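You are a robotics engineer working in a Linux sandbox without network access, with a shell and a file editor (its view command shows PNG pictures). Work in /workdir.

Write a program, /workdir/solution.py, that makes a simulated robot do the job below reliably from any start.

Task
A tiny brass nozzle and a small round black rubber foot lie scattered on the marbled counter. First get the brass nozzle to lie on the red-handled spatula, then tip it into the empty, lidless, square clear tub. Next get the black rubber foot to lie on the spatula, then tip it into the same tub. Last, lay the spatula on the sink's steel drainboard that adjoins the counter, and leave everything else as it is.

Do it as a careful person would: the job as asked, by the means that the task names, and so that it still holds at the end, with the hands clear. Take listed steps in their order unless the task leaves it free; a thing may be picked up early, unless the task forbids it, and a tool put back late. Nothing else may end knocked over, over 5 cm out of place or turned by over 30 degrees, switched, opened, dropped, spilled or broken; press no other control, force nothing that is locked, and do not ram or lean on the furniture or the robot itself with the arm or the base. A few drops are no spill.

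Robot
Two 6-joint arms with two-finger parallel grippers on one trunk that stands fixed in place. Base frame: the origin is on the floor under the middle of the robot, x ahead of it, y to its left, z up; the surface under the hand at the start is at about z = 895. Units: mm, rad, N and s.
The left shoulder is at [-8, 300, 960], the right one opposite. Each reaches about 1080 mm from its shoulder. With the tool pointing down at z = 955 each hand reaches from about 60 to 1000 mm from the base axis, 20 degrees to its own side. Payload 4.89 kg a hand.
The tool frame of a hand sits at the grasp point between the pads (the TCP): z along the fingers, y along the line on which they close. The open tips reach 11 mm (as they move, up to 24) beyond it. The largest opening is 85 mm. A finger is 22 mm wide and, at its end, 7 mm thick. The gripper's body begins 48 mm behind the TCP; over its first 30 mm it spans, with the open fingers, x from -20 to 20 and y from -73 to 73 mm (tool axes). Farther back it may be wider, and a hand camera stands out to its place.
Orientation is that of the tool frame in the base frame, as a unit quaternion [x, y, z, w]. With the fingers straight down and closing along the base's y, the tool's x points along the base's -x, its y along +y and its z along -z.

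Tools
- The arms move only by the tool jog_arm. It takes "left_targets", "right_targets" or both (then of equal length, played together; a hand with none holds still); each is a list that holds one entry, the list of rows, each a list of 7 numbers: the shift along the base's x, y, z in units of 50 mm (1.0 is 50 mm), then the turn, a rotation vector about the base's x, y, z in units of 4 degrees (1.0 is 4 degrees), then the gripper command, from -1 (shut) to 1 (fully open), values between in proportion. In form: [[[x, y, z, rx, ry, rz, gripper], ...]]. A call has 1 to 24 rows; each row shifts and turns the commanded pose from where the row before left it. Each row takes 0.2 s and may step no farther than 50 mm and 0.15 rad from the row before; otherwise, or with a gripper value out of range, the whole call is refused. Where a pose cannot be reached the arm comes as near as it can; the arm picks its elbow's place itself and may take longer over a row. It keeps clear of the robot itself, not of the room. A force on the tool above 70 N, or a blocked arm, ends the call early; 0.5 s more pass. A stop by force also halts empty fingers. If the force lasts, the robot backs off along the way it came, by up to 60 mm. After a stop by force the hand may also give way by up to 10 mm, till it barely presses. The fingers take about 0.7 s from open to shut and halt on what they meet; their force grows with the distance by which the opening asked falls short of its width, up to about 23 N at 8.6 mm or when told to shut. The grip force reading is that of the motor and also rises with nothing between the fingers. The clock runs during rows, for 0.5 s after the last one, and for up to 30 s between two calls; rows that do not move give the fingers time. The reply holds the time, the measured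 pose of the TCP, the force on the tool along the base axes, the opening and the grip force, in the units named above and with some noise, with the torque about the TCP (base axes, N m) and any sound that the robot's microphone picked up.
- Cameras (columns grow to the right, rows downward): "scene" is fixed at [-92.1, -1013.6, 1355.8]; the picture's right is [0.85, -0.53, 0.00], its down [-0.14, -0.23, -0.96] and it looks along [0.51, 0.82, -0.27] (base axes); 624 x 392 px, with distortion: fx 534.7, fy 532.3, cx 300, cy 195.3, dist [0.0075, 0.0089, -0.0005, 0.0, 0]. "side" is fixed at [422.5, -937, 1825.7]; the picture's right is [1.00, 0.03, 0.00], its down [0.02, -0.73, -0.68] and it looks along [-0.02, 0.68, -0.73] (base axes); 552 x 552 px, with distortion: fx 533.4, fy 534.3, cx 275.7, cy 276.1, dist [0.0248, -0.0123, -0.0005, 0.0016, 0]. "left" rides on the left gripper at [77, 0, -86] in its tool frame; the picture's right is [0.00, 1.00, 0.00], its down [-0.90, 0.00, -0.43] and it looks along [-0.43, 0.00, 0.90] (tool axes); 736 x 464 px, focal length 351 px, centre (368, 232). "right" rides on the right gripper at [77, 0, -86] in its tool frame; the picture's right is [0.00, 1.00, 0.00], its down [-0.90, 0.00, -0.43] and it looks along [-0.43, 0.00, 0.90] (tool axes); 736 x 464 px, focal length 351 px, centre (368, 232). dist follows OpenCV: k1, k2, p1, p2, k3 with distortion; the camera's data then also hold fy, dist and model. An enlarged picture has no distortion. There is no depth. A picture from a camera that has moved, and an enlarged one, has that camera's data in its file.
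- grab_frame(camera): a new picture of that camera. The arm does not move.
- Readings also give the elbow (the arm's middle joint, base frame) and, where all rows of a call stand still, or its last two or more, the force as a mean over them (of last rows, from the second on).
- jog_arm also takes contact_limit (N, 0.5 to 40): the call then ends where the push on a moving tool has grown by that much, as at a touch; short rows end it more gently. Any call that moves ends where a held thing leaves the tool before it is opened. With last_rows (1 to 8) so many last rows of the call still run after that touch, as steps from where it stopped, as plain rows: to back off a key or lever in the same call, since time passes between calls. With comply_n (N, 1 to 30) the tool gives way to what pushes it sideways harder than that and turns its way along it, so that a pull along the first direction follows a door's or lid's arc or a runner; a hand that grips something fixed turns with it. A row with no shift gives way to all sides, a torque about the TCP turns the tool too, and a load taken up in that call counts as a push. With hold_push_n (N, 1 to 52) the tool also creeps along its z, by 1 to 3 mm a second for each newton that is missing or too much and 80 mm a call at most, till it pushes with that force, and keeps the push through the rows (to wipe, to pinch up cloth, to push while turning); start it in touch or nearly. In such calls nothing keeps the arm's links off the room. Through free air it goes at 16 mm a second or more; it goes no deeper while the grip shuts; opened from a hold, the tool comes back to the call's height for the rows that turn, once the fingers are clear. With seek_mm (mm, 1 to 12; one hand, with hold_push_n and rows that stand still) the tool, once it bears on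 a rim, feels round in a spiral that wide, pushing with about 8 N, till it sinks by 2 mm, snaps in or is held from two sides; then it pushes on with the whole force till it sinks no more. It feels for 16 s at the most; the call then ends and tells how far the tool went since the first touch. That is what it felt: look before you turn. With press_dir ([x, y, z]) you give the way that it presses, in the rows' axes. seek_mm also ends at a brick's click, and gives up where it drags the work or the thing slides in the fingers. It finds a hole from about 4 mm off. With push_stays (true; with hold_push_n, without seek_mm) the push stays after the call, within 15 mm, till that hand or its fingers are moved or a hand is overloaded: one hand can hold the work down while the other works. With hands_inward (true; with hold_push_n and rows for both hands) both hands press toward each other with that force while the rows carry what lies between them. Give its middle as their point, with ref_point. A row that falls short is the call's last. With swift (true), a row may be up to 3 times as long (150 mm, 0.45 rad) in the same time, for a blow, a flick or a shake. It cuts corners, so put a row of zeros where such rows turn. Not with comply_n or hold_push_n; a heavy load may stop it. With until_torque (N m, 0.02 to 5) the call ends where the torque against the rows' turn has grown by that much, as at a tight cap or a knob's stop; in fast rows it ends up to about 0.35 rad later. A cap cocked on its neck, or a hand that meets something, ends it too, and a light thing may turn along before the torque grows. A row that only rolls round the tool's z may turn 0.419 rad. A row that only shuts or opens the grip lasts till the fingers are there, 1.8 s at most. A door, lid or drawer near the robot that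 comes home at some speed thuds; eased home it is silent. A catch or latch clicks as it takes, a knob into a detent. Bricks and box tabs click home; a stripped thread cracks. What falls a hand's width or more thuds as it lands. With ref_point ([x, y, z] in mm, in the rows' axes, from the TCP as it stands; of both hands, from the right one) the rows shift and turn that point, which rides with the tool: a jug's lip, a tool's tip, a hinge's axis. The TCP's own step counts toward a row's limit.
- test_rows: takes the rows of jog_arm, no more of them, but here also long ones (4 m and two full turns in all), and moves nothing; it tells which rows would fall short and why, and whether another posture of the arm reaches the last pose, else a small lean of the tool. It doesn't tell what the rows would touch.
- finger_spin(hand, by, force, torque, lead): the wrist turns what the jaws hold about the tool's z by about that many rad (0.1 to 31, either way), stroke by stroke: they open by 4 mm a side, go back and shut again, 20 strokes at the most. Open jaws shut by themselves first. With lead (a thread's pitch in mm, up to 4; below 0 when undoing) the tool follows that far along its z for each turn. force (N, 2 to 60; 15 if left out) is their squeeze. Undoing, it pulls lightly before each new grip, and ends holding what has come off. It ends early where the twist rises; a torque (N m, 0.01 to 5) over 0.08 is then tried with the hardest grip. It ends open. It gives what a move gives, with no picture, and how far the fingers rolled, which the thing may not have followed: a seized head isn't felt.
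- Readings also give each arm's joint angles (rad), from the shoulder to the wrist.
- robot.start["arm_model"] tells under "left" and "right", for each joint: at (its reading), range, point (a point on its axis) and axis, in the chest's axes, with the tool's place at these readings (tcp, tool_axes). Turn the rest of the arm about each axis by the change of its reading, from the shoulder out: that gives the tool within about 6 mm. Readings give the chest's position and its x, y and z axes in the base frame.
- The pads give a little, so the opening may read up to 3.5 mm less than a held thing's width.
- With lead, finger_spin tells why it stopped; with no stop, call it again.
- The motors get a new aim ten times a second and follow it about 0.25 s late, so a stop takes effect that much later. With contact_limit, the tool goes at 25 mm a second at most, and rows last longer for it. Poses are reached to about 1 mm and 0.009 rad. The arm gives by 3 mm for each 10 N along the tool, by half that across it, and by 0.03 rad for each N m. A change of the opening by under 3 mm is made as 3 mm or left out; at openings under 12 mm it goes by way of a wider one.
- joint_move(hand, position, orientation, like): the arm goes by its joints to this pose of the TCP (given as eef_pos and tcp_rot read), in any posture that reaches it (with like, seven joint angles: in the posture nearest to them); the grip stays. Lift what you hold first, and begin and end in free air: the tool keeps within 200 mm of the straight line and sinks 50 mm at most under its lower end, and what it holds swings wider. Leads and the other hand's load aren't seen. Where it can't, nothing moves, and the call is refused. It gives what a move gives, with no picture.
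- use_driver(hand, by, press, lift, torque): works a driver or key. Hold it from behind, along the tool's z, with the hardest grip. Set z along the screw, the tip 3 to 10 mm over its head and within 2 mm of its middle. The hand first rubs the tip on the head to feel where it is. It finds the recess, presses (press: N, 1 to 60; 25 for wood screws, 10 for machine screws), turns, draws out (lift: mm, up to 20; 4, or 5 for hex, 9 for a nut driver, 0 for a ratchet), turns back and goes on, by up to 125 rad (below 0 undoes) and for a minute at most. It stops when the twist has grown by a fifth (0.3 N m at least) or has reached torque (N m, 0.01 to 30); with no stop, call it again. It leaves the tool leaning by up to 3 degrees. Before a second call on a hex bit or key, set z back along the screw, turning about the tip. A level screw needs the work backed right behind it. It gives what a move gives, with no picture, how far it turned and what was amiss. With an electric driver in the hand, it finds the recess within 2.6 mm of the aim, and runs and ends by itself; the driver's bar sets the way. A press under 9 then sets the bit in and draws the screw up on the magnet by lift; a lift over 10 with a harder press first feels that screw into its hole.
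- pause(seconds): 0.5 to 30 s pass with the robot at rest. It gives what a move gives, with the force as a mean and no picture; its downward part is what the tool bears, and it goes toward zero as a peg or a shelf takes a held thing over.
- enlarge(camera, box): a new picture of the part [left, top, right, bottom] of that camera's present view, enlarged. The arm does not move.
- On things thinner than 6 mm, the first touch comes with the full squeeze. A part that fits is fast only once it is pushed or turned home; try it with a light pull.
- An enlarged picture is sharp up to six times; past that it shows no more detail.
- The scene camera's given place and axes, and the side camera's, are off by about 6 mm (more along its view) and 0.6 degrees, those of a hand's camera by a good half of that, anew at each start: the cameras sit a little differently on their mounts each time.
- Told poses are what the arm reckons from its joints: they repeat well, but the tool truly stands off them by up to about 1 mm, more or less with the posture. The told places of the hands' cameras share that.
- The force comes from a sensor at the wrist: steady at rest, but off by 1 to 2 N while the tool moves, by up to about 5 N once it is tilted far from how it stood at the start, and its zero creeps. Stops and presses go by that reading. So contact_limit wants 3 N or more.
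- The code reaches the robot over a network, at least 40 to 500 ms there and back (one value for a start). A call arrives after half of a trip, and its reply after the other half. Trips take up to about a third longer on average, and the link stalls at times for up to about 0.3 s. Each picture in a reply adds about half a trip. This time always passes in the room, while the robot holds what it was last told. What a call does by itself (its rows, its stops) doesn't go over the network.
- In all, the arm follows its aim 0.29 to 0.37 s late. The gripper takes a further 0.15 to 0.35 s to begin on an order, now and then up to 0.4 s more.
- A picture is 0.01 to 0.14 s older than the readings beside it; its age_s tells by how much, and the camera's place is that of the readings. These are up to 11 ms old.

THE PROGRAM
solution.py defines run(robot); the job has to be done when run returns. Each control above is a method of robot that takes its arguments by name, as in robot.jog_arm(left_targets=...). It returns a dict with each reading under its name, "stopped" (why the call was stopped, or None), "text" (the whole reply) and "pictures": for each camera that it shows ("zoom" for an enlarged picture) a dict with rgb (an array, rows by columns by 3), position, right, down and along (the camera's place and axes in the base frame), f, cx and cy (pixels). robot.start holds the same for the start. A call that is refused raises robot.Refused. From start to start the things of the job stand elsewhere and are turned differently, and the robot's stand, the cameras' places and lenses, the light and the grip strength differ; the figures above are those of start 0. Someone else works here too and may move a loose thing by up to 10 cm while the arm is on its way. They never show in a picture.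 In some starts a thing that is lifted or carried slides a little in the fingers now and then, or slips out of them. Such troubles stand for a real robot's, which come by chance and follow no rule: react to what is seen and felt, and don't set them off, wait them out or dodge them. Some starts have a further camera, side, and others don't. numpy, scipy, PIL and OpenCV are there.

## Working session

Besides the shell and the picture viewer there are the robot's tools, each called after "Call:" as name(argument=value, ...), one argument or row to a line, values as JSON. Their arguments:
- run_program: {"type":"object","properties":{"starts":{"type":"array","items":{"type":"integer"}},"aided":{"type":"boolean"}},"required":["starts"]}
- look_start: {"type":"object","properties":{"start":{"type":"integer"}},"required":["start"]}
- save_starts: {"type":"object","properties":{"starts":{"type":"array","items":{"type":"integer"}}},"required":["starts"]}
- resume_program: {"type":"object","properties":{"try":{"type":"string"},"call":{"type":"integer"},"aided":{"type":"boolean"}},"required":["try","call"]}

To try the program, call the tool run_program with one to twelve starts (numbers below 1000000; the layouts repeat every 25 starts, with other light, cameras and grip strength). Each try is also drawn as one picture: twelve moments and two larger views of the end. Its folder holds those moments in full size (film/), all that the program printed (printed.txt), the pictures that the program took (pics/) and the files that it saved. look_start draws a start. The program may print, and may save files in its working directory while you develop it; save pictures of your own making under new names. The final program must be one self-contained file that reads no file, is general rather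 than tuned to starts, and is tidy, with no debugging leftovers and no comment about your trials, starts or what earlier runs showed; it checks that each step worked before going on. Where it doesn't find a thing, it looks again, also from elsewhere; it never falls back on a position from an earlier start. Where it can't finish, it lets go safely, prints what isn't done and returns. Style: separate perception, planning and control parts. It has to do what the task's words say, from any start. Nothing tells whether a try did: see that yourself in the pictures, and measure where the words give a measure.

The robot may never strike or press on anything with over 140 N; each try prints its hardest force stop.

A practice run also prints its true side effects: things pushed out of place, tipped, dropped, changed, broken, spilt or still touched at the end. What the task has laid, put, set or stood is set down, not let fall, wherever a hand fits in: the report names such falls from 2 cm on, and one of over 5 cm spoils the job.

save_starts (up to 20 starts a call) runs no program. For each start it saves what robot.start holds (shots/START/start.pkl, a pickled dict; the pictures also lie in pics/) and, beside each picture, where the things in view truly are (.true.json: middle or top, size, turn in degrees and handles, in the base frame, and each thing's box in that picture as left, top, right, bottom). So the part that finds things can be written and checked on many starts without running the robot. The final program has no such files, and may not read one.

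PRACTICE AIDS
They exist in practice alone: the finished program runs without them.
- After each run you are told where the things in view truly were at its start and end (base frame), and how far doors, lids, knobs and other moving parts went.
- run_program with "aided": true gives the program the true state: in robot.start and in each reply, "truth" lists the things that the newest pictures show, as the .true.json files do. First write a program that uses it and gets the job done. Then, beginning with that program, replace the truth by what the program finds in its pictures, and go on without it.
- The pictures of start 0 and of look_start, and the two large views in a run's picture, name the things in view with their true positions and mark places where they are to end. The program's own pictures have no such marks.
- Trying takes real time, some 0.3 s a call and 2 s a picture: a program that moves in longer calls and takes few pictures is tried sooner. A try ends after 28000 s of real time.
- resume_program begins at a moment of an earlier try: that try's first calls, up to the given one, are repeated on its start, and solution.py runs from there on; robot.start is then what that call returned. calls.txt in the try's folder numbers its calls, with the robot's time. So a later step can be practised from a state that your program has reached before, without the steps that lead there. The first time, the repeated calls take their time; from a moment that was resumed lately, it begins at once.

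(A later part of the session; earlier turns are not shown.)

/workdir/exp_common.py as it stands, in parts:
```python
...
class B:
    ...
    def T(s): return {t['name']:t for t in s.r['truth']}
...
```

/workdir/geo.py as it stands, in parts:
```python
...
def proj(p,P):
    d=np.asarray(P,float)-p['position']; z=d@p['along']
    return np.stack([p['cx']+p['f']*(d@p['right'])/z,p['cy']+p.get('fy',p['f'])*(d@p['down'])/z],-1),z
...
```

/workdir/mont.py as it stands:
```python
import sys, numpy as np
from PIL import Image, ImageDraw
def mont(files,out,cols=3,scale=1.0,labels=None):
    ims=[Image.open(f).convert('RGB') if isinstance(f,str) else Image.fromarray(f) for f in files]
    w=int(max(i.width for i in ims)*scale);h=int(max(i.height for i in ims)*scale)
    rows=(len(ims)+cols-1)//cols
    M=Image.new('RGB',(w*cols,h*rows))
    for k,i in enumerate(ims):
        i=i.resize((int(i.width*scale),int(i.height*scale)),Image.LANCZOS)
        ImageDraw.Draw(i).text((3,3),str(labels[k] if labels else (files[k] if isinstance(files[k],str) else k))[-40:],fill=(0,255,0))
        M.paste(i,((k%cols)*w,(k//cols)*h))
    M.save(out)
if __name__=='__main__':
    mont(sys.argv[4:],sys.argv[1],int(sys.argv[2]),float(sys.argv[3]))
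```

Call:
run_program(
  starts=[0,1,2,4,7,10,11,13,16,17,18,24],
  aided=true,
)

```text
start 0: the program ran to its end; ended at 34 s after 19 calls; force stops 0; side effects: none; picture: runs/005_start0/film.png
truly, at the start (base frame, mm): spray jet middle [497.0, 74.0, 906.0], turned -58.0 degrees; rubber spatula middle [392.0, -169.0, 899.0], turned 22.0 degrees; small clear tub middle [465.0, -527.0, 957.0], turned -31.0 degrees; rubber foot middle [685.0, -119.0, 902.0], turned -106.0 degrees; clean side drainboard top [530.0, 442.0, 872.0], turned 180.0 degrees
truly, at the end (base frame, mm): spray jet middle [497.0, 74.0, 906.0], turned -58.0 degrees; rubber spatula middle [392.0, -169.0, 899.0], turned 22.0 degrees; small clear tub middle [465.0, -527.0, 957.0], turned -31.0 degrees; rubber foot middle [685.0, -119.0, 902.0], turned -106.0 degrees; clean side drainboard top [530.0, 442.0, 872.0], turned 180.0 degrees; capped wall faucet hot handle middle [794.0, -104.0, 1305.0], turned to 0.0 degrees (shut 0.0, open 90.0); lidded storage box lid middle [530.0, -810.0, 1057.0], turned -160.0 degrees; capped wall faucet cold handle middle [794.0, -337.0, 1305.0], turned to 0.0 degrees (shut 0.0, open 90.0); lidded storage box middle [530.0, -810.0, 972.0], turned -160.0 degrees; cocoa pack middle [490.0, -825.0, 949.0], turned -160.0 degrees
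truly, parts that move: capped wall faucet cold handle turns from 0 (shut) to 90 (open) degrees: 0 at the start, 0 to 0 on the way, 0 at the end; capped wall faucet hot handle turns from 0 (shut) to 90 (open) degrees: 0 at the start, 0 to 0 on the way, 0 at the end

start 1: the program ran to its end; ended at 29 s after 19 calls; force stops 0; side effects: none; picture: runs/005_start1/film.png
truly, at the start (base frame, mm): spray jet middle [450.0, -222.0, 906.0], turned 102.0 degrees; rubber spatula middle [391.0, -479.0, 899.0], turned 99.0 degrees; small clear tub middle [596.0, -407.0, 957.0], turned -140.0 degrees; rubber foot middle [618.0, -214.0, 902.0], turned 29.0 degrees; clean side drainboard top [530.0, 392.0, 872.0], turned -180.0 degrees; capped wall faucet cold handle middle [794.0, -387.0, 1305.0], turned to 0.0 degrees (shut 0.0, open 90.0); capped wall faucet hot handle middle [794.0, -153.0, 1305.0], turned to 0.0 degrees (shut 0.0, open 90.0)
truly, at the end (base frame, mm): spray jet middle [450.0, -222.0, 906.0], turned 102.0 degrees; rubber spatula middle [391.0, -479.0, 899.0], turned 99.0 degrees; small clear tub middle [596.0, -407.0, 957.0], turned -140.0 degrees; rubber foot middle [618.0, -214.0, 902.0], turned 29.0 degrees; clean side drainboard top [530.0, 392.0, 872.0], turned -180.0 degrees; capped wall faucet hot handle middle [794.0, -153.0, 1305.0], turned to 0.0 degrees (shut 0.0, open 90.0); lidded storage box lid middle [530.0, -860.0, 1057.0], turned -160.0 degrees
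truly, parts that move: capped wall faucet cold handle turns from 0 (shut) to 90 (open) degrees: 0 at the start, 0 to 0 on the way, 0 at the end; capped wall faucet hot handle turns from 0 (shut) to 90 (open) degrees: 0 at the start, 0 to 0 on the way, 0 at the end

start 2: the program ran to its end; ended at 34 s after 19 calls; force stops 0; side effects: none; picture: runs/005_start2/film.png
truly, at the start (base frame, mm): spray jet middle [374.0, -95.0, 906.0], turned 80.0 degrees; rubber spatula middle [555.0, -141.0, 899.0], turned -136.0 degrees; small clear tub middle [618.0, -397.0, 957.0], turned 21.0 degrees; rubber foot middle [708.0, -139.0, 902.0], turned -131.0 degrees; clean side drainboard top [530.0, 442.0, 872.0], turned 180.0 degrees; capped wall faucet cold handle middle [794.0, -337.0, 1305.0], turned to 0.0 degrees (shut 0.0, open 90.0); capped wall faucet hot handle middle [794.0, -104.0, 1305.0], turned to 0.0 degrees (shut 0.0, open 90.0)
truly, at the end (base frame, mm): spray jet middle [374.0, -95.0, 906.0], turned 80.0 degrees; rubber spatula middle [555.0, -141.0, 899.0], turned -136.0 degrees; small clear tub middle [618.0, -397.0, 957.0], turned 21.0 degrees; rubber foot middle [708.0, -139.0, 902.0], turned -131.0 degrees; clean side drainboard top [530.0, 442.0, 872.0], turned 180.0 degrees; capped wall faucet hot handle middle [794.0, -104.0, 1305.0], turned to 0.0 degrees (shut 0.0, open 90.0); lidded storage box lid middle [530.0, -810.0, 1057.0], turned -160.0 degrees; lidded storage box middle [530.0, -810.0, 972.0], turned -160.0 degrees; cocoa pack middle [490.0, -825.0, 949.0], turned -160.0 degrees
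truly, parts that move: capped wall faucet cold handle turns from 0 (shut) to 90 (open) degrees: 0 at the start, 0 to 0 on the way, 0 at the end; capped wall faucet hot handle turns from 0 (shut) to 90 (open) degrees: 0 at the start, 0 to 0 on the way, 0 at the end

start 4: the program ran to its end; ended at 32 s after 19 calls; force stops 0; side effects: none; picture: runs/005_start4/film.png
truly, at the start (base frame, mm): spray jet middle [517.0, -128.0, 906.0], turned 123.0 degrees; rubber spatula middle [637.0, -64.0, 899.0], turned -74.0 degrees; small clear tub middle [665.0, -432.0, 957.0], turned -129.0 degrees; rubber foot middle [304.0, -85.0, 902.0], turned -51.0 degrees; clean side drainboard top [530.0, 442.0, 872.0], turned -180.0 degrees; capped wall faucet hot handle middle [794.0, -103.0, 1305.0], turned to 0.0 degrees (shut 0.0, open 90.0); capped wall faucet cold handle middle [794.0, -337.0, 1305.0], turned to 0.0 degrees (shut 0.0, open 90.0)
truly, at the end (base frame, mm): spray jet middle [517.0, -128.0, 906.0], turned 123.0 degrees; rubber spatula middle [637.0, -64.0, 899.0], turned -74.0 degrees; small clear tub middle [665.0, -432.0, 957.0], turned -129.0 degrees; rubber foot middle [304.0, -85.0, 902.0], turned -51.0 degrees; clean side drainboard top [530.0, 442.0, 872.0], turned -180.0 degrees; capped wall faucet hot handle middle [794.0, -103.0, 1305.0], turned to 0.0 degrees (shut 0.0, open 90.0); lidded storage box lid middle [530.0, -810.0, 1057.0], turned -160.0 degrees; lidded storage box middle [530.0, -810.0, 972.0], turned -160.0 degrees; cocoa pack middle [490.0, -825.0, 949.0], turned -160.0 degrees
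truly, parts that move: capped wall faucet hot handle turns from 0 (shut) to 90 (open) degrees: 0 at the start, 0 to 0 on the way, 0 at the end; capped wall faucet cold handle turns from 0 (shut) to 90 (open) degrees: 0 at the start, 0 to 0 on the way, 0 at the end

start 7: the program ran to its end; ended at 39 s after 19 calls; force stops 0; side effects: none; picture: runs/005_start7/film.png
truly, at the start (base frame, mm): spray jet middle [399.0, 40.0, 906.0], turned 154.0 degrees; rubber spatula middle [298.0, -155.0, 899.0], turned -98.0 degrees; small clear tub middle [478.0, -102.0, 957.0], turned 39.0 degrees; rubber foot middle [647.0, -33.0, 902.0], turned 112.0 degrees; clean side drainboard top [530.0, 442.0, 872.0], turned 180.0 degrees; capped wall faucet hot handle middle [794.0, -104.0, 1305.0], turned to 0.0 degrees (shut 0.0, open 90.0)
truly, at the end (base frame, mm): spray jet middle [399.0, 40.0, 906.0], turned 154.0 degrees; rubber spatula middle [298.0, -155.0, 899.0], turned -98.0 degrees; small clear tub middle [478.0, -102.0, 957.0], turned 39.0 degrees; rubber foot middle [647.0, -33.0, 902.0], turned 112.0 degrees; clean side drainboard top [530.0, 442.0, 872.0], turned 180.0 degrees; lidded storage box lid middle [530.0, -810.0, 1057.0], turned -160.0 degrees; lidded storage box middle [530.0, -810.0, 972.0], turned -160.0 degrees; cocoa pack middle [490.0, -825.0, 949.0], turned -160.0 degrees
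truly, parts that move: capped wall faucet hot handle turns from 0 (shut) to 90 (open) degrees: 0 at the start, 0 to 0 on the way, 0 at the end; capped wall faucet cold handle turns from 0 (shut) to 90 (open) degrees: 0 at the start, 0 to 0 on the way, 0 at the end

start 10: the program ran to its end; ended at 36 s after 19 calls; force stops 0; side effects: none; picture: runs/005_start10/film.png
truly, at the start (base frame, mm): spray jet middle [503.0, -234.0, 906.0], turned -103.0 degrees; rubber spatula middle [374.0, -265.0, 899.0], turned 60.0 degrees; small clear tub middle [708.0, -331.0, 957.0], turned 156.0 degrees; rubber foot middle [705.0, -190.0, 902.0], turned 34.0 degrees; clean side drainboard top [530.0, 392.0, 872.0], turned 180.0 degrees; capped wall faucet hot handle middle [794.0, -154.0, 1305.0], turned to 0.0 degrees (shut 0.0, open 90.0); capped wall faucet cold handle middle [794.0, -387.0, 1305.0], turned to 0.0 degrees (shut 0.0, open 90.0)
truly, at the end (base frame, mm): spray jet middle [503.0, -234.0, 906.0], turned -103.0 degrees; rubber spatula middle [374.0, -265.0, 899.0], turned 60.0 degrees; small clear tub middle [708.0, -331.0, 957.0], turned 156.0 degrees; rubber foot middle [705.0, -190.0, 902.0], turned 34.0 degrees; clean side drainboard top [530.0, 392.0, 872.0], turned 180.0 degrees; capped wall faucet hot handle middle [794.0, -154.0, 1305.0], turned to 0.0 degrees (shut 0.0, open 90.0); lidded storage box lid middle [530.0, -860.0, 1057.0], turned -160.0 degrees
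truly, parts that move: capped wall faucet hot handle turns from 0 (shut) to 90 (open) degrees: 0 at the start, 0 to 0 on the way, 0 at the end; capped wall faucet cold handle turns from 0 (shut) to 90 (open) degrees: 0 at the start, 0 to 0 on the way, 0 at the end

start 11: the program ran to its end; ended at 37 s after 19 calls; force stops 0; side effects: none; picture: runs/005_start11/film.png
truly, at the start (base frame, mm): spray jet middle [393.0, -8.0, 906.0], turned 157.0 degrees; rubber spatula middle [343.0, -257.0, 899.0], turned -177.0 degrees; small clear tub middle [741.0, -325.0, 957.0], turned 112.0 degrees; rubber foot middle [705.0, -21.0, 902.0], turned 7.0 degrees; clean side drainboard top [530.0, 392.0, 872.0], turned 180.0 degrees
truly, at the end (base frame, mm): spray jet middle [393.0, -8.0, 906.0], turned 157.0 degrees; rubber spatula middle [343.0, -257.0, 899.0], turned -177.0 degrees; small clear tub middle [741.0, -325.0, 957.0], turned 112.0 degrees; rubber foot middle [705.0, -21.0, 902.0], turned 7.0 degrees; clean side drainboard top [530.0, 392.0, 872.0], turned 180.0 degrees; capped wall faucet hot handle middle [794.0, -154.0, 1305.0], turned to 0.0 degrees (shut 0.0, open 90.0); lidded storage box lid middle [530.0, -860.0, 1057.0], turned -160.0 degrees
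truly, parts that move: capped wall faucet cold handle turns from 0 (shut) to 90 (open) degrees: 0 at the start, 0 to 0 on the way, 0 at the end; capped wall faucet hot handle turns from 0 (shut) to 90 (open) degrees: 0 at the start, 0 to 0 on the way, 0 at the end

start 13: the program ran to its end; ended at 32 s after 19 calls; force stops 0; side effects: none; picture: runs/005_start13/film.png
truly, at the start (base frame, mm): spray jet middle [348.0, -83.0, 906.0], turned -46.0 degrees; rubber spatula middle [316.0, -198.0, 899.0], turned 15.0 degrees; small clear tub middle [613.0, -171.0, 957.0], turned -56.0 degrees; rubber foot middle [463.0, -105.0, 902.0], turned -38.0 degrees; clean side drainboard top [530.0, 442.0, 872.0], turned 180.0 degrees
truly, at the end (base frame, mm): spray jet middle [348.0, -83.0, 906.0], turned -46.0 degrees; rubber spatula middle [316.0, -198.0, 899.0], turned 15.0 degrees; small clear tub middle [613.0, -171.0, 957.0], turned -56.0 degrees; rubber foot middle [463.0, -105.0, 902.0], turned -38.0 degrees; clean side drainboard top [530.0, 442.0, 872.0], turned 180.0 degrees; lidded storage box lid middle [530.0, -810.0, 1057.0], turned -160.0 degrees; lidded storage box middle [530.0, -810.0, 972.0], turned -160.0 degrees; cocoa pack middle [490.0, -825.0, 949.0], turned -160.0 degrees
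truly, parts that move: capped wall faucet cold handle turns from 0 (shut) to 90 (open) degrees: 0 at the start, 0 to 0 on the way, 0 at the end; capped wall faucet hot handle turns from 0 (shut) to 90 (open) degrees: 0 at the start, 0 to 0 on the way, 0 at the end

start 16: the program ran to its end; ended at 34 s after 19 calls; force stops 0; side effects: none; picture: runs/005_start16/film.png
truly, at the start (base frame, mm): spray jet middle [495.0, -33.0, 906.0], turned 122.0 degrees; rubber spatula middle [532.0, 80.0, 899.0], turned -10.0 degrees; small clear tub middle [470.0, -280.0, 957.0], turned -75.0 degrees; rubber foot middle [700.0, -15.0, 902.0], turned -166.0 degrees; clean side drainboard top [530.0, 442.0, 872.0], turned -180.0 degrees; capped wall faucet hot handle middle [794.0, -103.0, 1305.0], turned to 0.0 degrees (shut 0.0, open 90.0)
truly, at the end (base frame, mm): spray jet middle [495.0, -33.0, 906.0], turned 122.0 degrees; rubber spatula middle [532.0, 80.0, 899.0], turned -10.0 degrees; small clear tub middle [470.0, -280.0, 957.0], turned -75.0 degrees; rubber foot middle [700.0, -15.0, 902.0], turned -166.0 degrees; clean side drainboard top [530.0, 442.0, 872.0], turned -180.0 degrees; lidded storage box lid middle [530.0, -810.0, 1057.0], turned -160.0 degrees; capped wall faucet hot handle middle [794.0, -103.0, 1305.0], turned to 0.0 degrees (shut 0.0, open 90.0); lidded storage box middle [530.0, -810.0, 972.0], turned -160.0 degrees; cocoa pack middle [490.0, -825.0, 949.0], turned -160.0 degrees
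truly, parts that move: capped wall faucet hot handle turns from 0 (shut) to 90 (open) degrees: 0 at the start, 0 to 0 on the way, 0 at the end; capped wall faucet cold handle turns from 0 (shut) to 90 (open) degrees: 0 at the start, 0 to 0 on the way, 0 at the end

start 17: the program ran to its end; ended at 34 s after 19 calls; force stops 0; side effects: none; picture: runs/005_start17/film.png
truly, at the start (base frame, mm): spray jet middle [277.0, 13.0, 906.0], turned -87.0 degrees; rubber spatula middle [419.0, -326.0, 899.0], turned 152.0 degrees; small clear tub middle [707.0, -324.0, 957.0], turned -7.0 degrees; rubber foot middle [396.0, -126.0, 902.0], turned 101.0 degrees; clean side drainboard top [530.0, 392.0, 872.0], turned -180.0 degrees; capped wall faucet cold handle middle [794.0, -387.0, 1305.0], turned to 0.0 degrees (shut 0.0, open 90.0); capped wall faucet hot handle middle [794.0, -153.0, 1305.0], turned to 0.0 degrees (shut 0.0, open 90.0)
truly, at the end (base frame, mm): spray jet middle [277.0, 13.0, 906.0], turned -87.0 degrees; rubber spatula middle [419.0, -326.0, 899.0], turned 152.0 degrees; small clear tub middle [707.0, -324.0, 957.0], turned -7.0 degrees; rubber foot middle [396.0, -126.0, 902.0], turned 101.0 degrees; clean side drainboard top [530.0, 392.0, 872.0], turned -180.0 degrees; capped wall faucet hot handle middle [794.0, -153.0, 1305.0], turned to 0.0 degrees (shut 0.0, open 90.0); lidded storage box lid middle [530.0, -860.0, 1057.0], turned -160.0 degrees
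truly, parts that move: capped wall faucet cold handle turns from 0 (shut) to 90 (open) degrees: 0 at the start, 0 to 0 on the way, 0 at the end; capped wall faucet hot handle turns from 0 (shut) to 90 (open) degrees: 0 at the start, 0 to 0 on the way, 0 at the end

start 18: the program ran to its end; ended at 32 s after 19 calls; force stops 0; side effects: none; picture: runs/005_start18/film.png
truly, at the start (base frame, mm): spray jet middle [458.0, -200.0, 906.0], turned 67.0 degrees; rubber spatula middle [548.0, -316.0, 899.0], turned 28.0 degrees; small clear tub middle [734.0, -63.0, 957.0], turned 94.0 degrees; rubber foot middle [415.0, -54.0, 902.0], turned -1.0 degrees; clean side drainboard top [530.0, 492.0, 872.0], turned 180.0 degrees
truly, at the end (base frame, mm): spray jet middle [458.0, -200.0, 906.0], turned 67.0 degrees; rubber spatula middle [548.0, -316.0, 899.0], turned 28.0 degrees; small clear tub middle [734.0, -63.0, 957.0], turned 94.0 degrees; rubber foot middle [415.0, -54.0, 902.0], turned -1.0 degrees; clean side drainboard top [530.0, 492.0, 872.0], turned 180.0 degrees; lidded storage box lid middle [530.0, -760.0, 1057.0], turned -160.0 degrees; lidded storage box middle [530.0, -760.0, 972.0], turned -160.0 degrees; cocoa pack middle [490.0, -775.0, 949.0], turned -160.0 degrees; malt powder can middle [592.0, -738.0, 954.0], turned -160.0 degrees
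truly, parts that move: capped wall faucet hot handle turns from 0 (shut) to 90 (open) degrees: 0 at the start, 0 to 0 on the way, 0 at the end; capped wall faucet cold handle turns from 0 (shut) to 90 (open) degrees: 0 at the start, 0 to 0 on the way, 0 at the end

start 24: the program ran to its end; ended at 33 s after 19 calls; force stops 0; side effects: none; picture: runs/005_start24/film.png
truly, at the start (base frame, mm): spray jet middle [270.0, -147.0, 906.0], turned -65.0 degrees; rubber spatula middle [753.0, -199.0, 899.0], turned -115.0 degrees; small clear tub middle [567.0, -346.0, 957.0], turned 76.0 degrees; rubber foot middle [554.0, -105.0, 902.0], turned -141.0 degrees; clean side drainboard top [530.0, 442.0, 872.0], turned -180.0 degrees; capped wall faucet cold handle middle [794.0, -337.0, 1305.0], turned to 0.0 degrees (shut 0.0, open 90.0); capped wall faucet hot handle middle [794.0, -103.0, 1305.0], turned to 0.0 degrees (shut 0.0, open 90.0)
truly, at the end (base frame, mm): spray jet middle [270.0, -147.0, 906.0], turned -65.0 degrees; rubber spatula middle [753.0, -199.0, 899.0], turned -115.0 degrees; small clear tub middle [567.0, -346.0, 957.0], turned 76.0 degrees; rubber foot middle [554.0, -105.0, 902.0], turned -141.0 degrees; clean side drainboard top [530.0, 442.0, 872.0], turned -180.0 degrees; capped wall faucet hot handle middle [794.0, -103.0, 1305.0], turned to 0.0 degrees (shut 0.0, open 90.0); lidded storage box lid middle [530.0, -810.0, 1057.0], turned -160.0 degrees; lidded storage box middle [530.0, -810.0, 972.0], turned -160.0 degrees; cocoa pack middle [490.0, -825.0, 949.0], turned -160.0 degrees
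truly, parts that move: capped wall faucet cold handle turns from 0 (shut) to 90 (open) degrees: 0 at the start, 0 to 0 on the way, 0 at the end; capped wall faucet hot handle turns from 0 (shut) to 90 (open) degrees: 0 at the start, 0 to 0 on the way, 0 at the end
```

```bash
cd /workdir; cat runs/005_*/printed.txt | head; cat > dev.py <<'E'
import pickle, glob, numpy as np, cv2
from mont import mont
np.set_printoptions(suppress=True,precision=1,linewidth=200)
def load(path):
    d=pickle.load(open(path,'rb'))
    for v in d['views']: v['rgb']=cv2.imdecode(v.pop('png'),cv2.IMREAD_COLOR)
    d['T']={t['name']:t for t in d['start_truth']}
    d['V']={v['name']:v for v in d['views']}
    return d
def surveys(pat='runs/005_*'): 
    return sorted(glob.glob(pat+'/survey.pkl'),key=lambda p:int(p.split('start')[1].split('/')[0]))
E
python3 - <<'E'
from dev import *
d=load('runs/005_start17/survey.pkl')
print(d['views'][1]['keys'])
mont([v['rgb'] for v in d['views']],'tmp/a.png',3,0.8,[v['name'] for v in d['views']])
E
```

```text
[]
```

View /workdir/tmp/a.png

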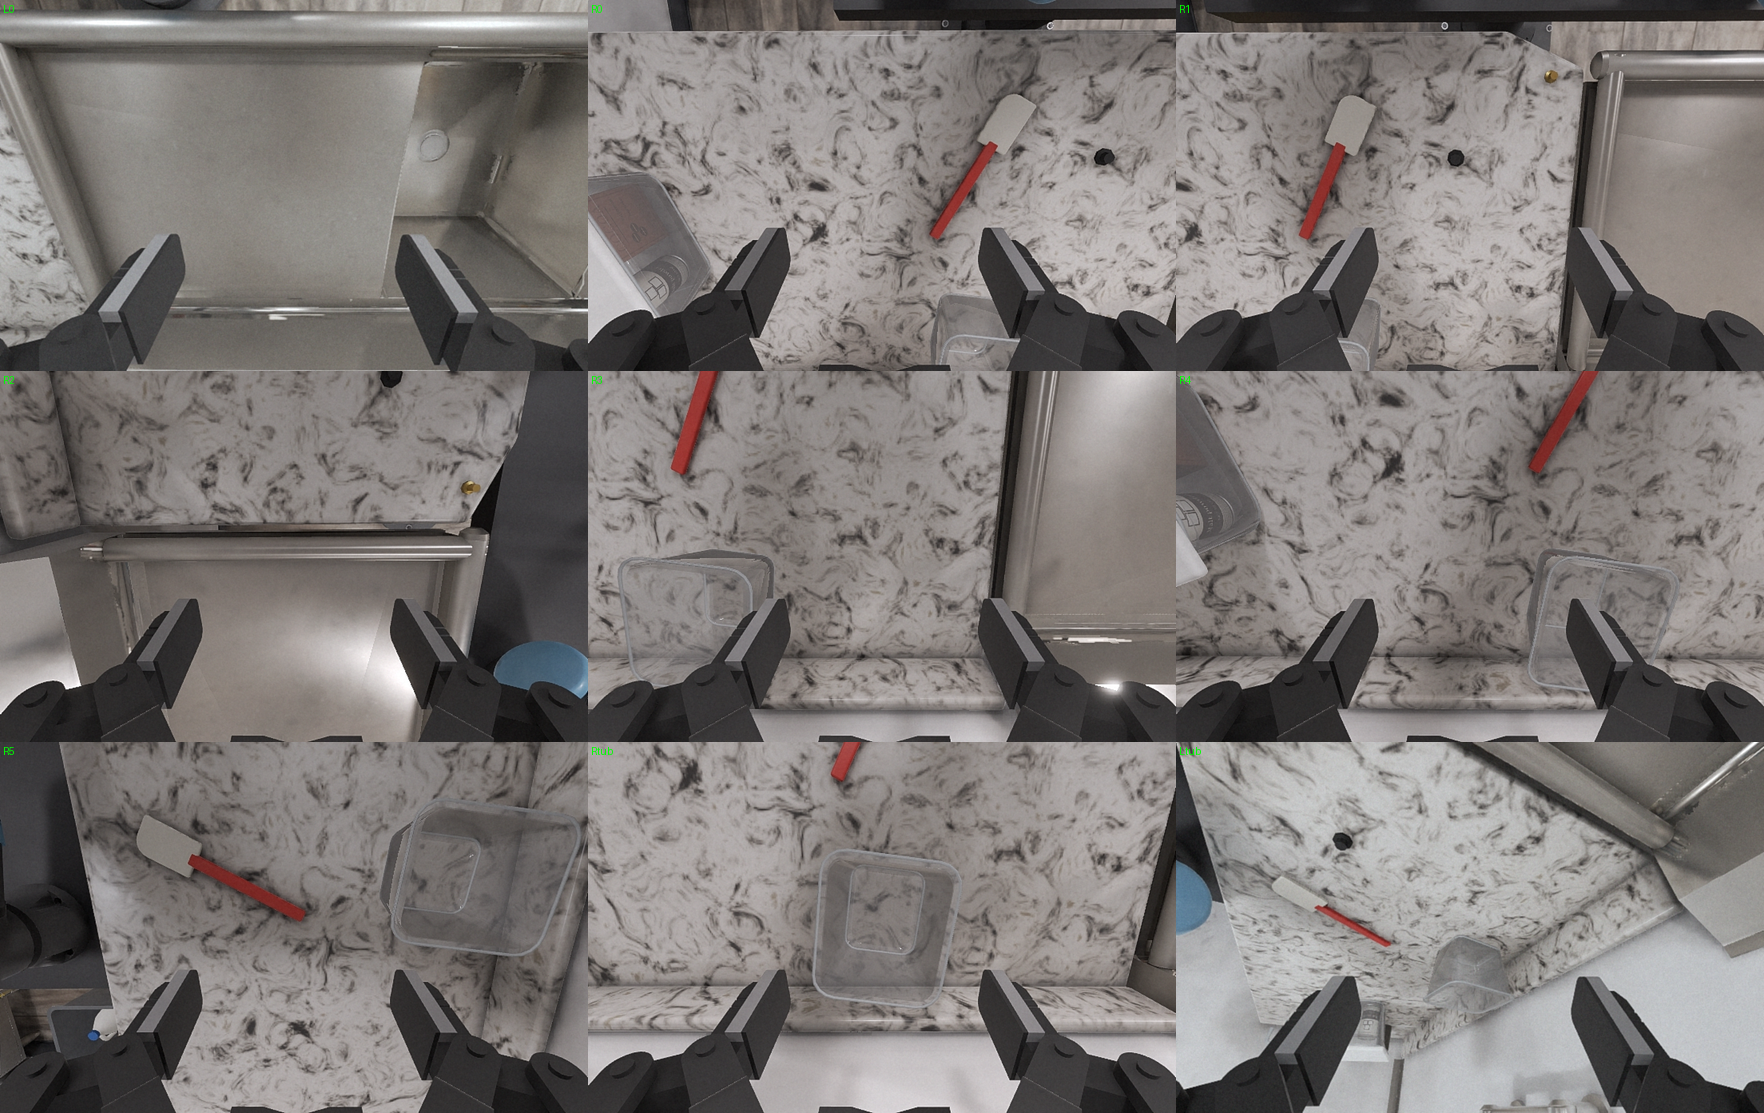

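```bash
cd /workdir; mkdir -p src; cat > src/p0_head.py <<'E'
"""Tip the brass nozzle and the rubber foot into the clear tub with the spatula.

The right hand does the work: it sets each part on the spatula's blade, takes
the handle, tips the part into the tub and at last lays the spatula on the
drainboard.  The left hand only lends its camera.  Units are mm, rad and N,
in the robot's base frame.

The file has four parts: perception, planning, control and the job itself.
"""
import itertools
from dataclasses import dataclass, replace

import cv2
import numpy as np
from scipy import ndimage, optimize
from scipy.spatial.transform import Rotation

UP = np.array([0.0, 0.0, 1.0])
NOMINAL_COUNTER_Z = 895.0

# The spatula, measured along its axis from the middle of the red handle.
HANDLE_LENGTH, HANDLE_WIDTH, HANDLE_HEIGHT = 174.0, 17.0, 9.0
BLADE_ROOT, BLADE_TIP, BLADE_WIDTH, BLADE_HEIGHT = 79.0, 163.0, 52.0, 8.0

# The tub: half sizes of its rim's outer edge and of its floor.
TUB_HEIGHT = 125.0
TUB_RIM = np.array([82.0, 70.0])
TUB_FLOOR = np.array([62.0, 52.0])
TUB_RIM_WIDTH, TUB_CORNER = 7.0, 24.0


def unit(angle):
    """The level unit vector with this heading."""
    return np.array([np.cos(angle), np.sin(angle), 0.0])


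def wrap(angle):
    return (angle + np.pi) % (2 * np.pi) - np.pi


def at_height(point, z):
    return np.array([point[0], point[1], z], float)


def level_distance(a, b):
    return float(np.hypot(a[0] - b[0], a[1] - b[1]))


E
cat > src/p1_view.py <<'E'
# =============================================================================
# Perception
# =============================================================================

CAMERA_PLACE = np.array([77.0, 0.0, -86.0])
CAMERA_AXES = np.array([[0.0, 1.0, 0.0], [-0.9028, 0.0, -0.43], [-0.43, 0.0, 0.9028]])
CAMERA_F, CAMERA_CENTRE = 351.3, np.array([368.0, 232.0])
# Where the open gripper shows in its own camera's picture (left half, pixels).
GRIPPER_OUTLINE = np.array([
    [-40, 430], [20, 385], [120, 362], [150, 335], [195, 290], [222, 272], [262, 274],
    [270, 345], [240, 420], [245, 445], [368, 445], [368, 500], [-40, 500]], float)


@dataclass
class Grid:
    """A level raster: rows run along the base's x, columns along its y."""
    corner: np.ndarray
    shape: tuple
    cell: float

    @classmethod
    def spanning(cls, low, high, cell):
        low, high = np.array(low[:2], float), np.array(high[:2], float)
        return cls(low, tuple(np.ceil((high - low) / cell).astype(int) + 1), cell)

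    @classmethod
    def around(cls, point, radius, cell):
        return cls.spanning(np.array(point[:2]) - radius, np.array(point[:2]) + radius, cell)

    def place(self, index):
        return self.corner + np.asarray(index, float) * self.cell

    def index(self, points):
        return (np.asarray(points, float)[..., :2] - self.corner) / self.cell

    def sample(self, raster, points, outside=0.0):
        index = np.moveaxis(self.index(points), -1, 0)
        values = ndimage.map_coordinates(raster, index.reshape(2, -1), order=1, cval=outside)
        return values.reshape(index.shape[1:])


class View:
    """A hand camera's picture and the geometry that goes with it.

    `mount` is the error of the camera's mounting in the tool's axes: a shift
    and a rotation vector.
    """

    def __init__(self, picture, tool_axes, mount):
        self.picture, self.tool_axes = picture, tool_axes
        self.rgb = np.asarray(picture["rgb"], np.float32)
        self.grey = self.rgb.mean(axis=2)
        self.f, self.centre = picture["f"], np.array([picture["cx"], picture["cy"]]) - 0.5
        self.told_axes = np.array([picture[k] for k in ("right", "down", "along")], float)
        self.clear = self._beside_gripper()
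        self.set_mount(mount)

    def set_mount(self, mount):
        self.origin = np.asarray(self.picture["position"], float) + self.tool_axes @ mount[:3]
        turn = Rotation.from_rotvec(self.tool_axes @ mount[3:]).as_matrix()
        self.axes = self.told_axes @ turn.T

    def _beside_gripper(self):
        clear = np.ones(self.grey.shape, np.uint8)
        for side in (1, -1):
            slopes = (GRIPPER_OUTLINE - CAMERA_CENTRE) * [side, 1] / CAMERA_F
            rays = np.c_[slopes, np.ones(len(slopes))] @ CAMERA_AXES @ self.tool_axes.T
            seen = rays @ self.told_axes.T
            pixels = self.centre + self.f * seen[:, :2] / np.maximum(seen[:, 2:], 0.05)
            cv2.fillPoly(clear, [pixels.round().astype(np.int32)], 0)
        return clear

    def project(self, points):
        seen = (np.asarray(points, float) - self.origin) @ self.axes.T
        return self.centre + self.f * seen[..., :2] / np.maximum(seen[..., 2:], 1.0)

    def rays(self, pixels):
        slopes = (np.asarray(pixels, float) - self.centre) / self.f
        return slopes @ self.axes[:2] + self.axes[2]

    def on_plane(self, pixels, z):
        rays = self.rays(pixels)
        return self.origin + rays * (z - self.origin[2]) / np.minimum(rays[..., 2:], -1e-3)

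    def shows(self, points):
        """Whether these points lie in the picture and beside the gripper."""
        pixels = self.project(points).reshape(-1, 2)
        inside = ndimage.map_coordinates(self.clear, pixels.T[::-1], order=0, cval=0)
        return inside.reshape(np.shape(points)[:-1]) > 0

    def pixel_size(self, point):
        return float((np.asarray(point) - self.origin) @ self.axes[2]) / self.f

    def rectify(self, image, grid, z):
        """The image as it lies on the level plane z, and where it is valid."""
        steps = np.array([[0, grid.cell, 0], [grid.cell, 0, 0],
                          at_height(grid.corner, z) - self.origin]).T
        lens = np.array([[self.f, 0, self.centre[0]], [0, self.f, self.centre[1]], [0, 0, 1]])
        homography, size = lens @ self.axes @ steps, grid.shape[::-1]
        flat = cv2.warpPerspective(image, homography, size, borderMode=cv2.BORDER_REPLICATE,
                                   flags=cv2.INTER_LINEAR | cv2.WARP_INVERSE_MAP)
        valid = cv2.warpPerspective(self.clear, homography, size,
                                    flags=cv2.INTER_NEAREST | cv2.WARP_INVERSE_MAP)
        rows, columns = np.ogrid[:grid.shape[0], :grid.shape[1]]
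        ahead = homography[2, 0] * columns + homography[2, 1] * rows + homography[2, 2] > 1.0
        return flat, (valid > 0) & ahead


def blur(image, sigma):
    return cv2.GaussianBlur(np.asarray(image, np.float32), (0, 0), sigma)


def disc(radius):
    return cv2.getStructuringElement(cv2.MORPH_ELLIPSE, (2 * int(round(radius)) + 1,) * 2)


def morph(mask, operation, radius):
    return cv2.morphologyEx(mask.astype(np.uint8), operation, disc(radius)) > 0


def texture(view, grid, z):
    """The fine pattern on the plane z, freed of shading and exposure."""
    flat, valid = view.rectify(np.log(view.grey + 8.0), grid, z)
    fine = blur(flat, 1.5 / grid.cell)
    return fine - blur(flat, 7.0 / grid.cell), morph(valid, cv2.MORPH_ERODE, 6.0 / grid.cell)


def peak_offset(before, peak, after):
    return 0.5 * (before - after) / min(before - 2 * peak + after, -1e-9)


def match_patches(first, second, grid, half=16, search=12):
    """Pairs of places at which two textures show the same patch of marble."""
    (image_a, valid_a), (image_b, valid_b) = first, second
    reach, pairs = half + search, []
    usable = ndimage.minimum_filter(valid_a & valid_b, 2 * half + 9, mode="constant")
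    for row in range(reach, grid.shape[0] - reach, half + 4):
        for column in range(reach, grid.shape[1] - reach, half + 4):
            if not usable[row, column]:
                continue
            patch = image_a[row - half:row + half + 1, column - half:column + half + 1]
            field = image_b[row - reach:row + reach + 1, column - reach:column + reach + 1]
            score = cv2.matchTemplate(field, patch, cv2.TM_CCOEFF_NORMED)
            i, j = np.unravel_index(score.argmax(), score.shape)
            if score[i, j] < 0.8 or not (0 < i < 2 * search and 0 < j < 2 * search):
                continue
            across, along = score[i - 1:i + 2, j], score[i, j - 1:j + 2]
            if score[i, j] - max(across[[0, 2]].mean(), along[[0, 2]].mean()) < 0.02:
                continue
            shift = np.array([i + peak_offset(*across), j + peak_offset(*along)]) - search
            pairs.append([grid.place([row, column]), grid.place([row, column] + shift)])
    return np.array(pairs).reshape(-1, 2, 2)


def calibrate(views, grid, z):
    """The camera's mounting error and the counter's height, from the marble.

    Both are chosen so that the pattern lies at the same place in all views.
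    """
    state = np.r_[np.zeros(6), z]
    spread = np.r_[[4.0] * 3, [0.008] * 3, 3.0]
    for _ in range(2):
        textures = [texture(view, grid, state[6]) for view in views]
        matches = []
        for a, b in itertools.combinations(range(len(views)), 2):
            pairs = match_patches(textures[a], textures[b], grid)
            points = np.concatenate([pairs, np.full((len(pairs), 2, 1), state[6])], axis=2)
            matches.append((views[a], views[a].project(points[:, 0]),
                            views[b], views[b].project(points[:, 1])))

        def misfit(trial):
            for view in views:
                view.set_mount(trial[:6])
            gaps = [(a.on_plane(in_a, trial[6]) - b.on_plane(in_b, trial[6]))[:, :2].ravel()
                    for a, in_a, b, in_b in matches]
            return np.concatenate(gaps + [(trial - np.r_[np.zeros(6), z]) / spread])

        state = optimize.least_squares(misfit, state, loss="soft_l1", x_scale=spread).x
        misfit(state)
    return state[:6], float(state[6])


def bare_counter(views, grid, z):
    """The cells in which two views agree on a pattern at the counter's height."""
    textures = [texture(view, grid, z) for view in views]
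    window = 9.0 / grid.cell
    best = np.zeros(grid.shape, np.float32)
    for (a, valid_a), (b, valid_b) in itertools.combinations(textures, 2):
        both = (valid_a & valid_b).astype(np.float32)
        agreement = blur(a * b * both, window) / (blur((a * a + b * b) * both, window) / 2 + 6e-5)
        best = np.maximum(best, agreement * both)
    return best


E
cat src/p0_head.py src/p1_view.py > lib.py; cat > t_cal.py <<'E'
from dev import *
from lib import *
import time
ims=[]
for p in surveys():
    d=load(p); t=time.process_time()
    views=[View(v,v['tcp'][1],np.zeros(6)) for v in d['views'] if v['name'] in('R0','R1','R2','R3','R4','R5')]
    g=Grid.spanning([150,-850],[950,350],2.0)
    m,z=calibrate(views,g,895.)
    t1=time.process_time()
    b=bare_counter(views,g,z)
    print(p,m[:3],np.degrees(m[3:]).round(2),round(z,1),round(t1-t,2),round(time.process_time()-t1,2))
    ims.append(np.repeat((np.clip(b,0,1)*255).astype(np.uint8)[...,None],3,2))
mont(ims[:6],'tmp/a.png',3,1)
E
python3 t_cal.py
```

```text
runs/005_start0/survey.pkl [ 2.   3.  -2.6] [-0.1 -0.2  0.4] 893.1 0.68 0.13
runs/005_start1/survey.pkl [ 0.9 -2.6  0.5] [ 0.2  0.3 -0.3] 891.6 0.66 0.13
runs/005_start2/survey.pkl [-4.5 -1.4 -0.2] [-0.2  0.1  0.1] 894.8 0.63 0.13
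runs/005_start4/survey.pkl [-1.1 -0.5  0.3] [ 0.3 -0.   0.7] 894.4 0.64 0.12
runs/005_start7/survey.pkl [-1.8 -3.8 -0.3] [ 0.4 -0.1  0. ] 895.7 0.57 0.11
runs/005_start10/survey.pkl [ 0.8 -0.3 -2.5] [-0. -0. -0.] 893.6 0.59 0.12
runs/005_start11/survey.pkl [3.  2.1 2.5] [-0.1  0.1 -0. ] 888.6 0.58 0.11
runs/005_start13/survey.pkl [-2.7 -0.7  0.5] [-0.1  0.1  0.2] 897.8 0.55 0.11
runs/005_start16/survey.pkl [-4.3  0.5  2.7] [0.1 0.1 0.1] 892.8 0.56 0.12
runs/005_start17/survey.pkl [-0.  -0.5 -0.7] [ 0.3 -0.1  0.2] 891.9 0.65 0.16
runs/005_start18/survey.pkl [0.3 2.3 0. ] [-0.1 -0.2  0.1] 895.2 0.58 0.13
runs/005_start24/survey.pkl [-1.  -1.3  0.6] [ 0.1  0.3 -0.1] 894.0 0.66 0.11
```

View /workdir/tmp/a.png

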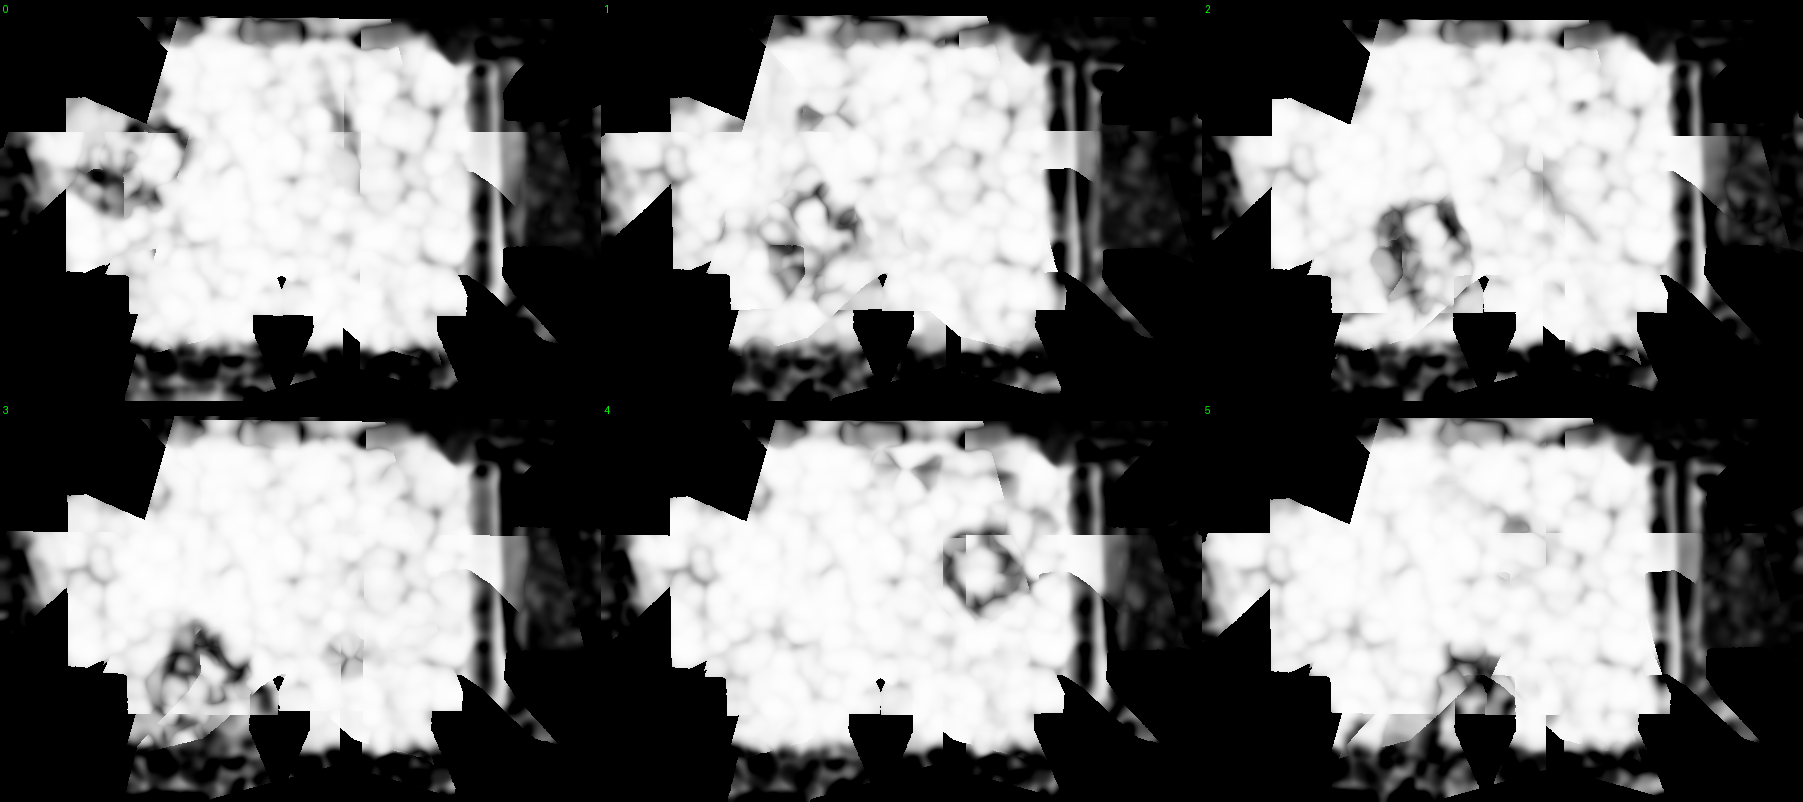

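```bash
cd /workdir; cat > t_rim.py <<'E'
from dev import *
from lib import *
acc=[];acc2=[];fl=[];ims=[]
for p in surveys():
    d=load(p)
    views=[View(v,v['tcp'][1],np.zeros(6)) for v in d['views'] if v['name'] in('R0','R1','R2','R3','R4','R5')]
    m,z=calibrate(views,Grid.spanning([150,-850],[950,350],2.0),895.)
    v=d['V']['Rtub']; v=View(v,v['tcp'][1],m)
    t=d['T']['small clear tub']; c=np.array(t['centre']); a=np.radians(t['yaw'])
    s=np.arange(-110,110.1,0.5); U,W=np.meshgrid(s,s)
    for zz,out in((z+125,acc),(z+2,fl)):
        P=at_height(c,zz)+U[...,None]*unit(a)+W[...,None]*unit(a+np.pi/2)
        px=v.project(P).astype(np.float32); im=cv2.remap(v.rgb,px[...,0],px[...,1],cv2.INTER_CUBIC); out.append(im/im.mean()*128)
    ims.append(np.clip(acc[-1],0,255).astype(np.uint8))
A=np.mean(acc,0); F=np.mean(fl,0)
g=A.mean(2); n=len(s)//2
print(np.c_[s[n+120:n+180:2],g[n-60:n+60,n+120:n+180:2].mean(0),g[n-60:n+60,n-120:n-180:-2].mean(0),g[n+120:n+180:2,n-60:n+60].mean(1),g[n-120:n-180:-2,n-60:n+60].mean(1)])
mont([np.clip((A-128)*2.5+128,0,255).astype(np.uint8),np.clip((F-128)*2.5+128,0,255).astype(np.uint8)]+ims[:6],'tmp/a.png',4,1)
E
python3 t_rim.py
```

```text
[[ 60.  112.  108.5 112.3 110.5]
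 [ 61.  112.  108.3 112.1 111.5]
 [ 62.  112.2 108.6 113.7 112.5]
 [ 63.  111.8 108.4 118.3 117.1]
 [ 64.  111.9 107.6 125.4 126.3]
 [ 65.  112.  107.4 129.7 132.6]
 [ 66.  112.2 107.6 131.5 135. ]
 [ 67.  112.7 107.2 132.5 134.5]
 [ 68.  113.2 107.4 133.5 136.1]
 [ 69.  113.  107.6 136.9 142.7]
 [ 70.  113.2 106.9 141.8 147.6]
 [ 71.  114.1 107.7 143.2 141.3]
 [ 72.  116.6 107.4 137.4 133. ]
 [ 73.  121.  114.7 132.7 129.8]
 [ 74.  130.7 127.  127.5 130.7]
 [ 75.  139.  133.5 127.1 130.8]
 [ 76.  139.7 136.4 128.2 129.9]
 [ 77.  140.2 136.7 128.8 128.8]
 [ 78.  143.9 138.3 130.5 128. ]
 [ 79.  146.6 141.6 132.2 128. ]
 [ 80.  142.8 146.8 133.5 128.1]
 [ 81.  143.1 143.1 133.9 128.2]
 [ 82.  135.8 136.4 134.  128.5]
 [ 83.  136.2 128.9 134.3 128.2]
 [ 84.  138.9 130.9 134.6 128.4]
 [ 85.  138.6 131.3 135.  129.2]
 [ 86.  138.7 131.6 135.1 129.8]
 [ 87.  138.3 131.9 134.6 130.3]
 [ 88.  137.9 131.7 133.3 130.8]
 [ 89.  138.1 132.1 132.6 131. ]]
```

View /workdir/tmp/a.png

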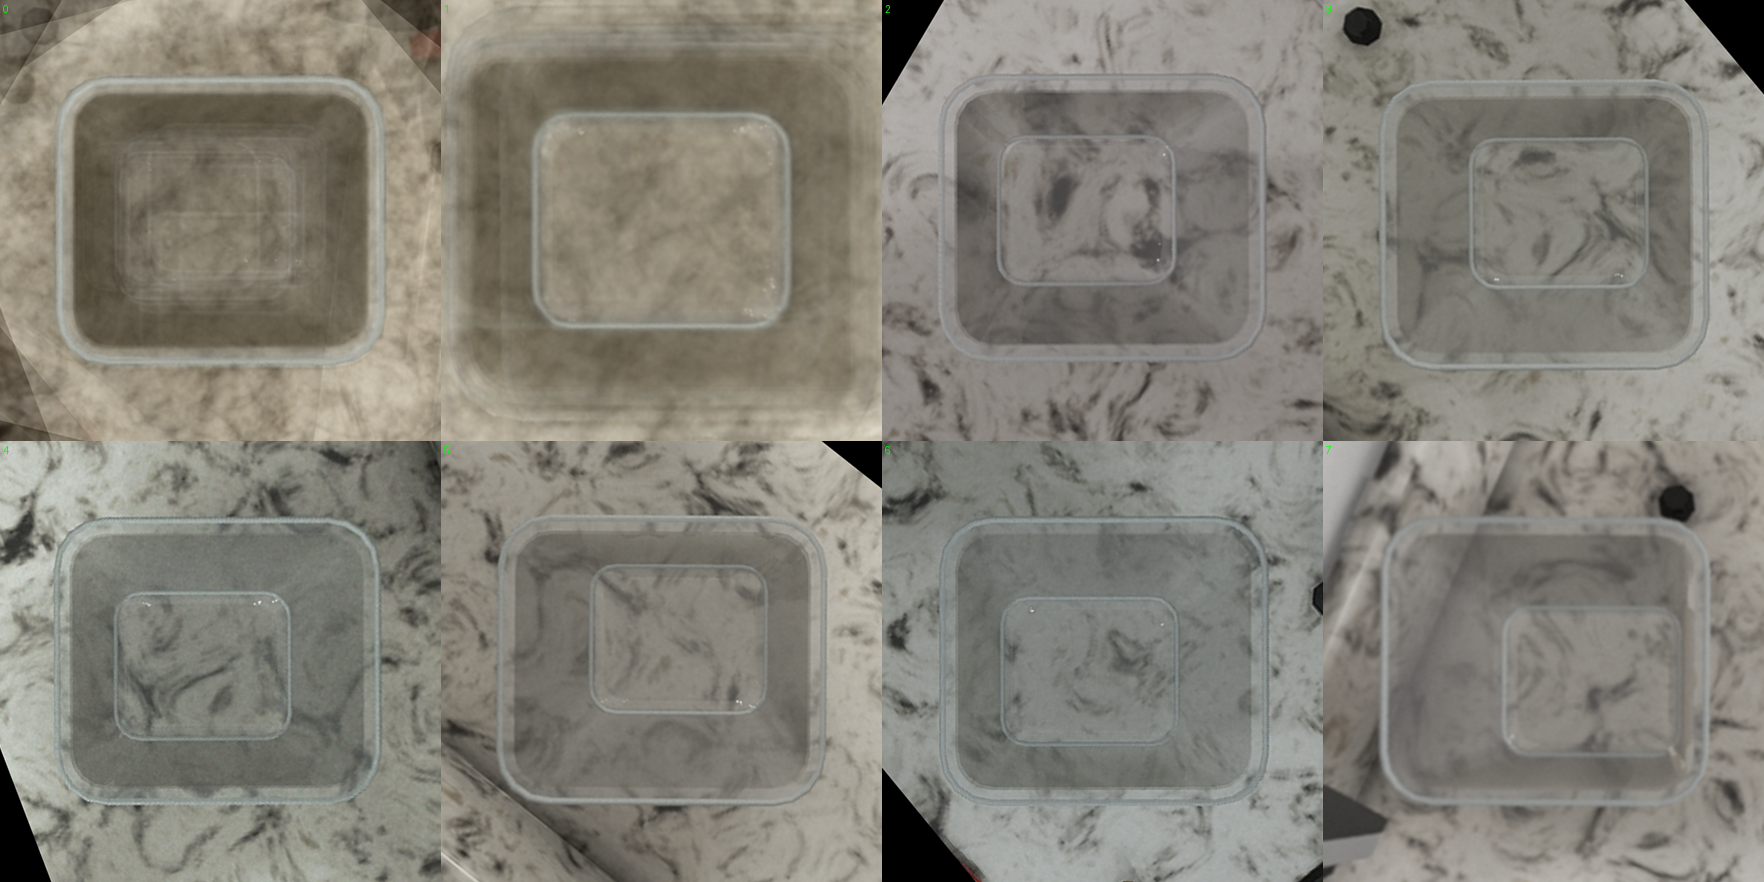

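```bash
cd /workdir; cat > t_rim2.py <<'E'
from dev import *
from lib import *
ims=[]
for p in surveys()[2:8]:
    d=load(p)
    for n in('R4','Ltub'):
        v=d['V'][n]['rgb'].astype(np.float32)
        L=np.log(v+10); c=L[...,2]-L[...,0]; c=blur(c,0.8)-blur(c,6)
        ims.append(np.repeat(np.clip(128+c*2500,0,255).astype(np.uint8)[...,None],3,2)[100:,100:640])
mont(ims,'tmp/a.png',4,0.8)
E
python3 t_rim2.py
```

```text
(no output)
```

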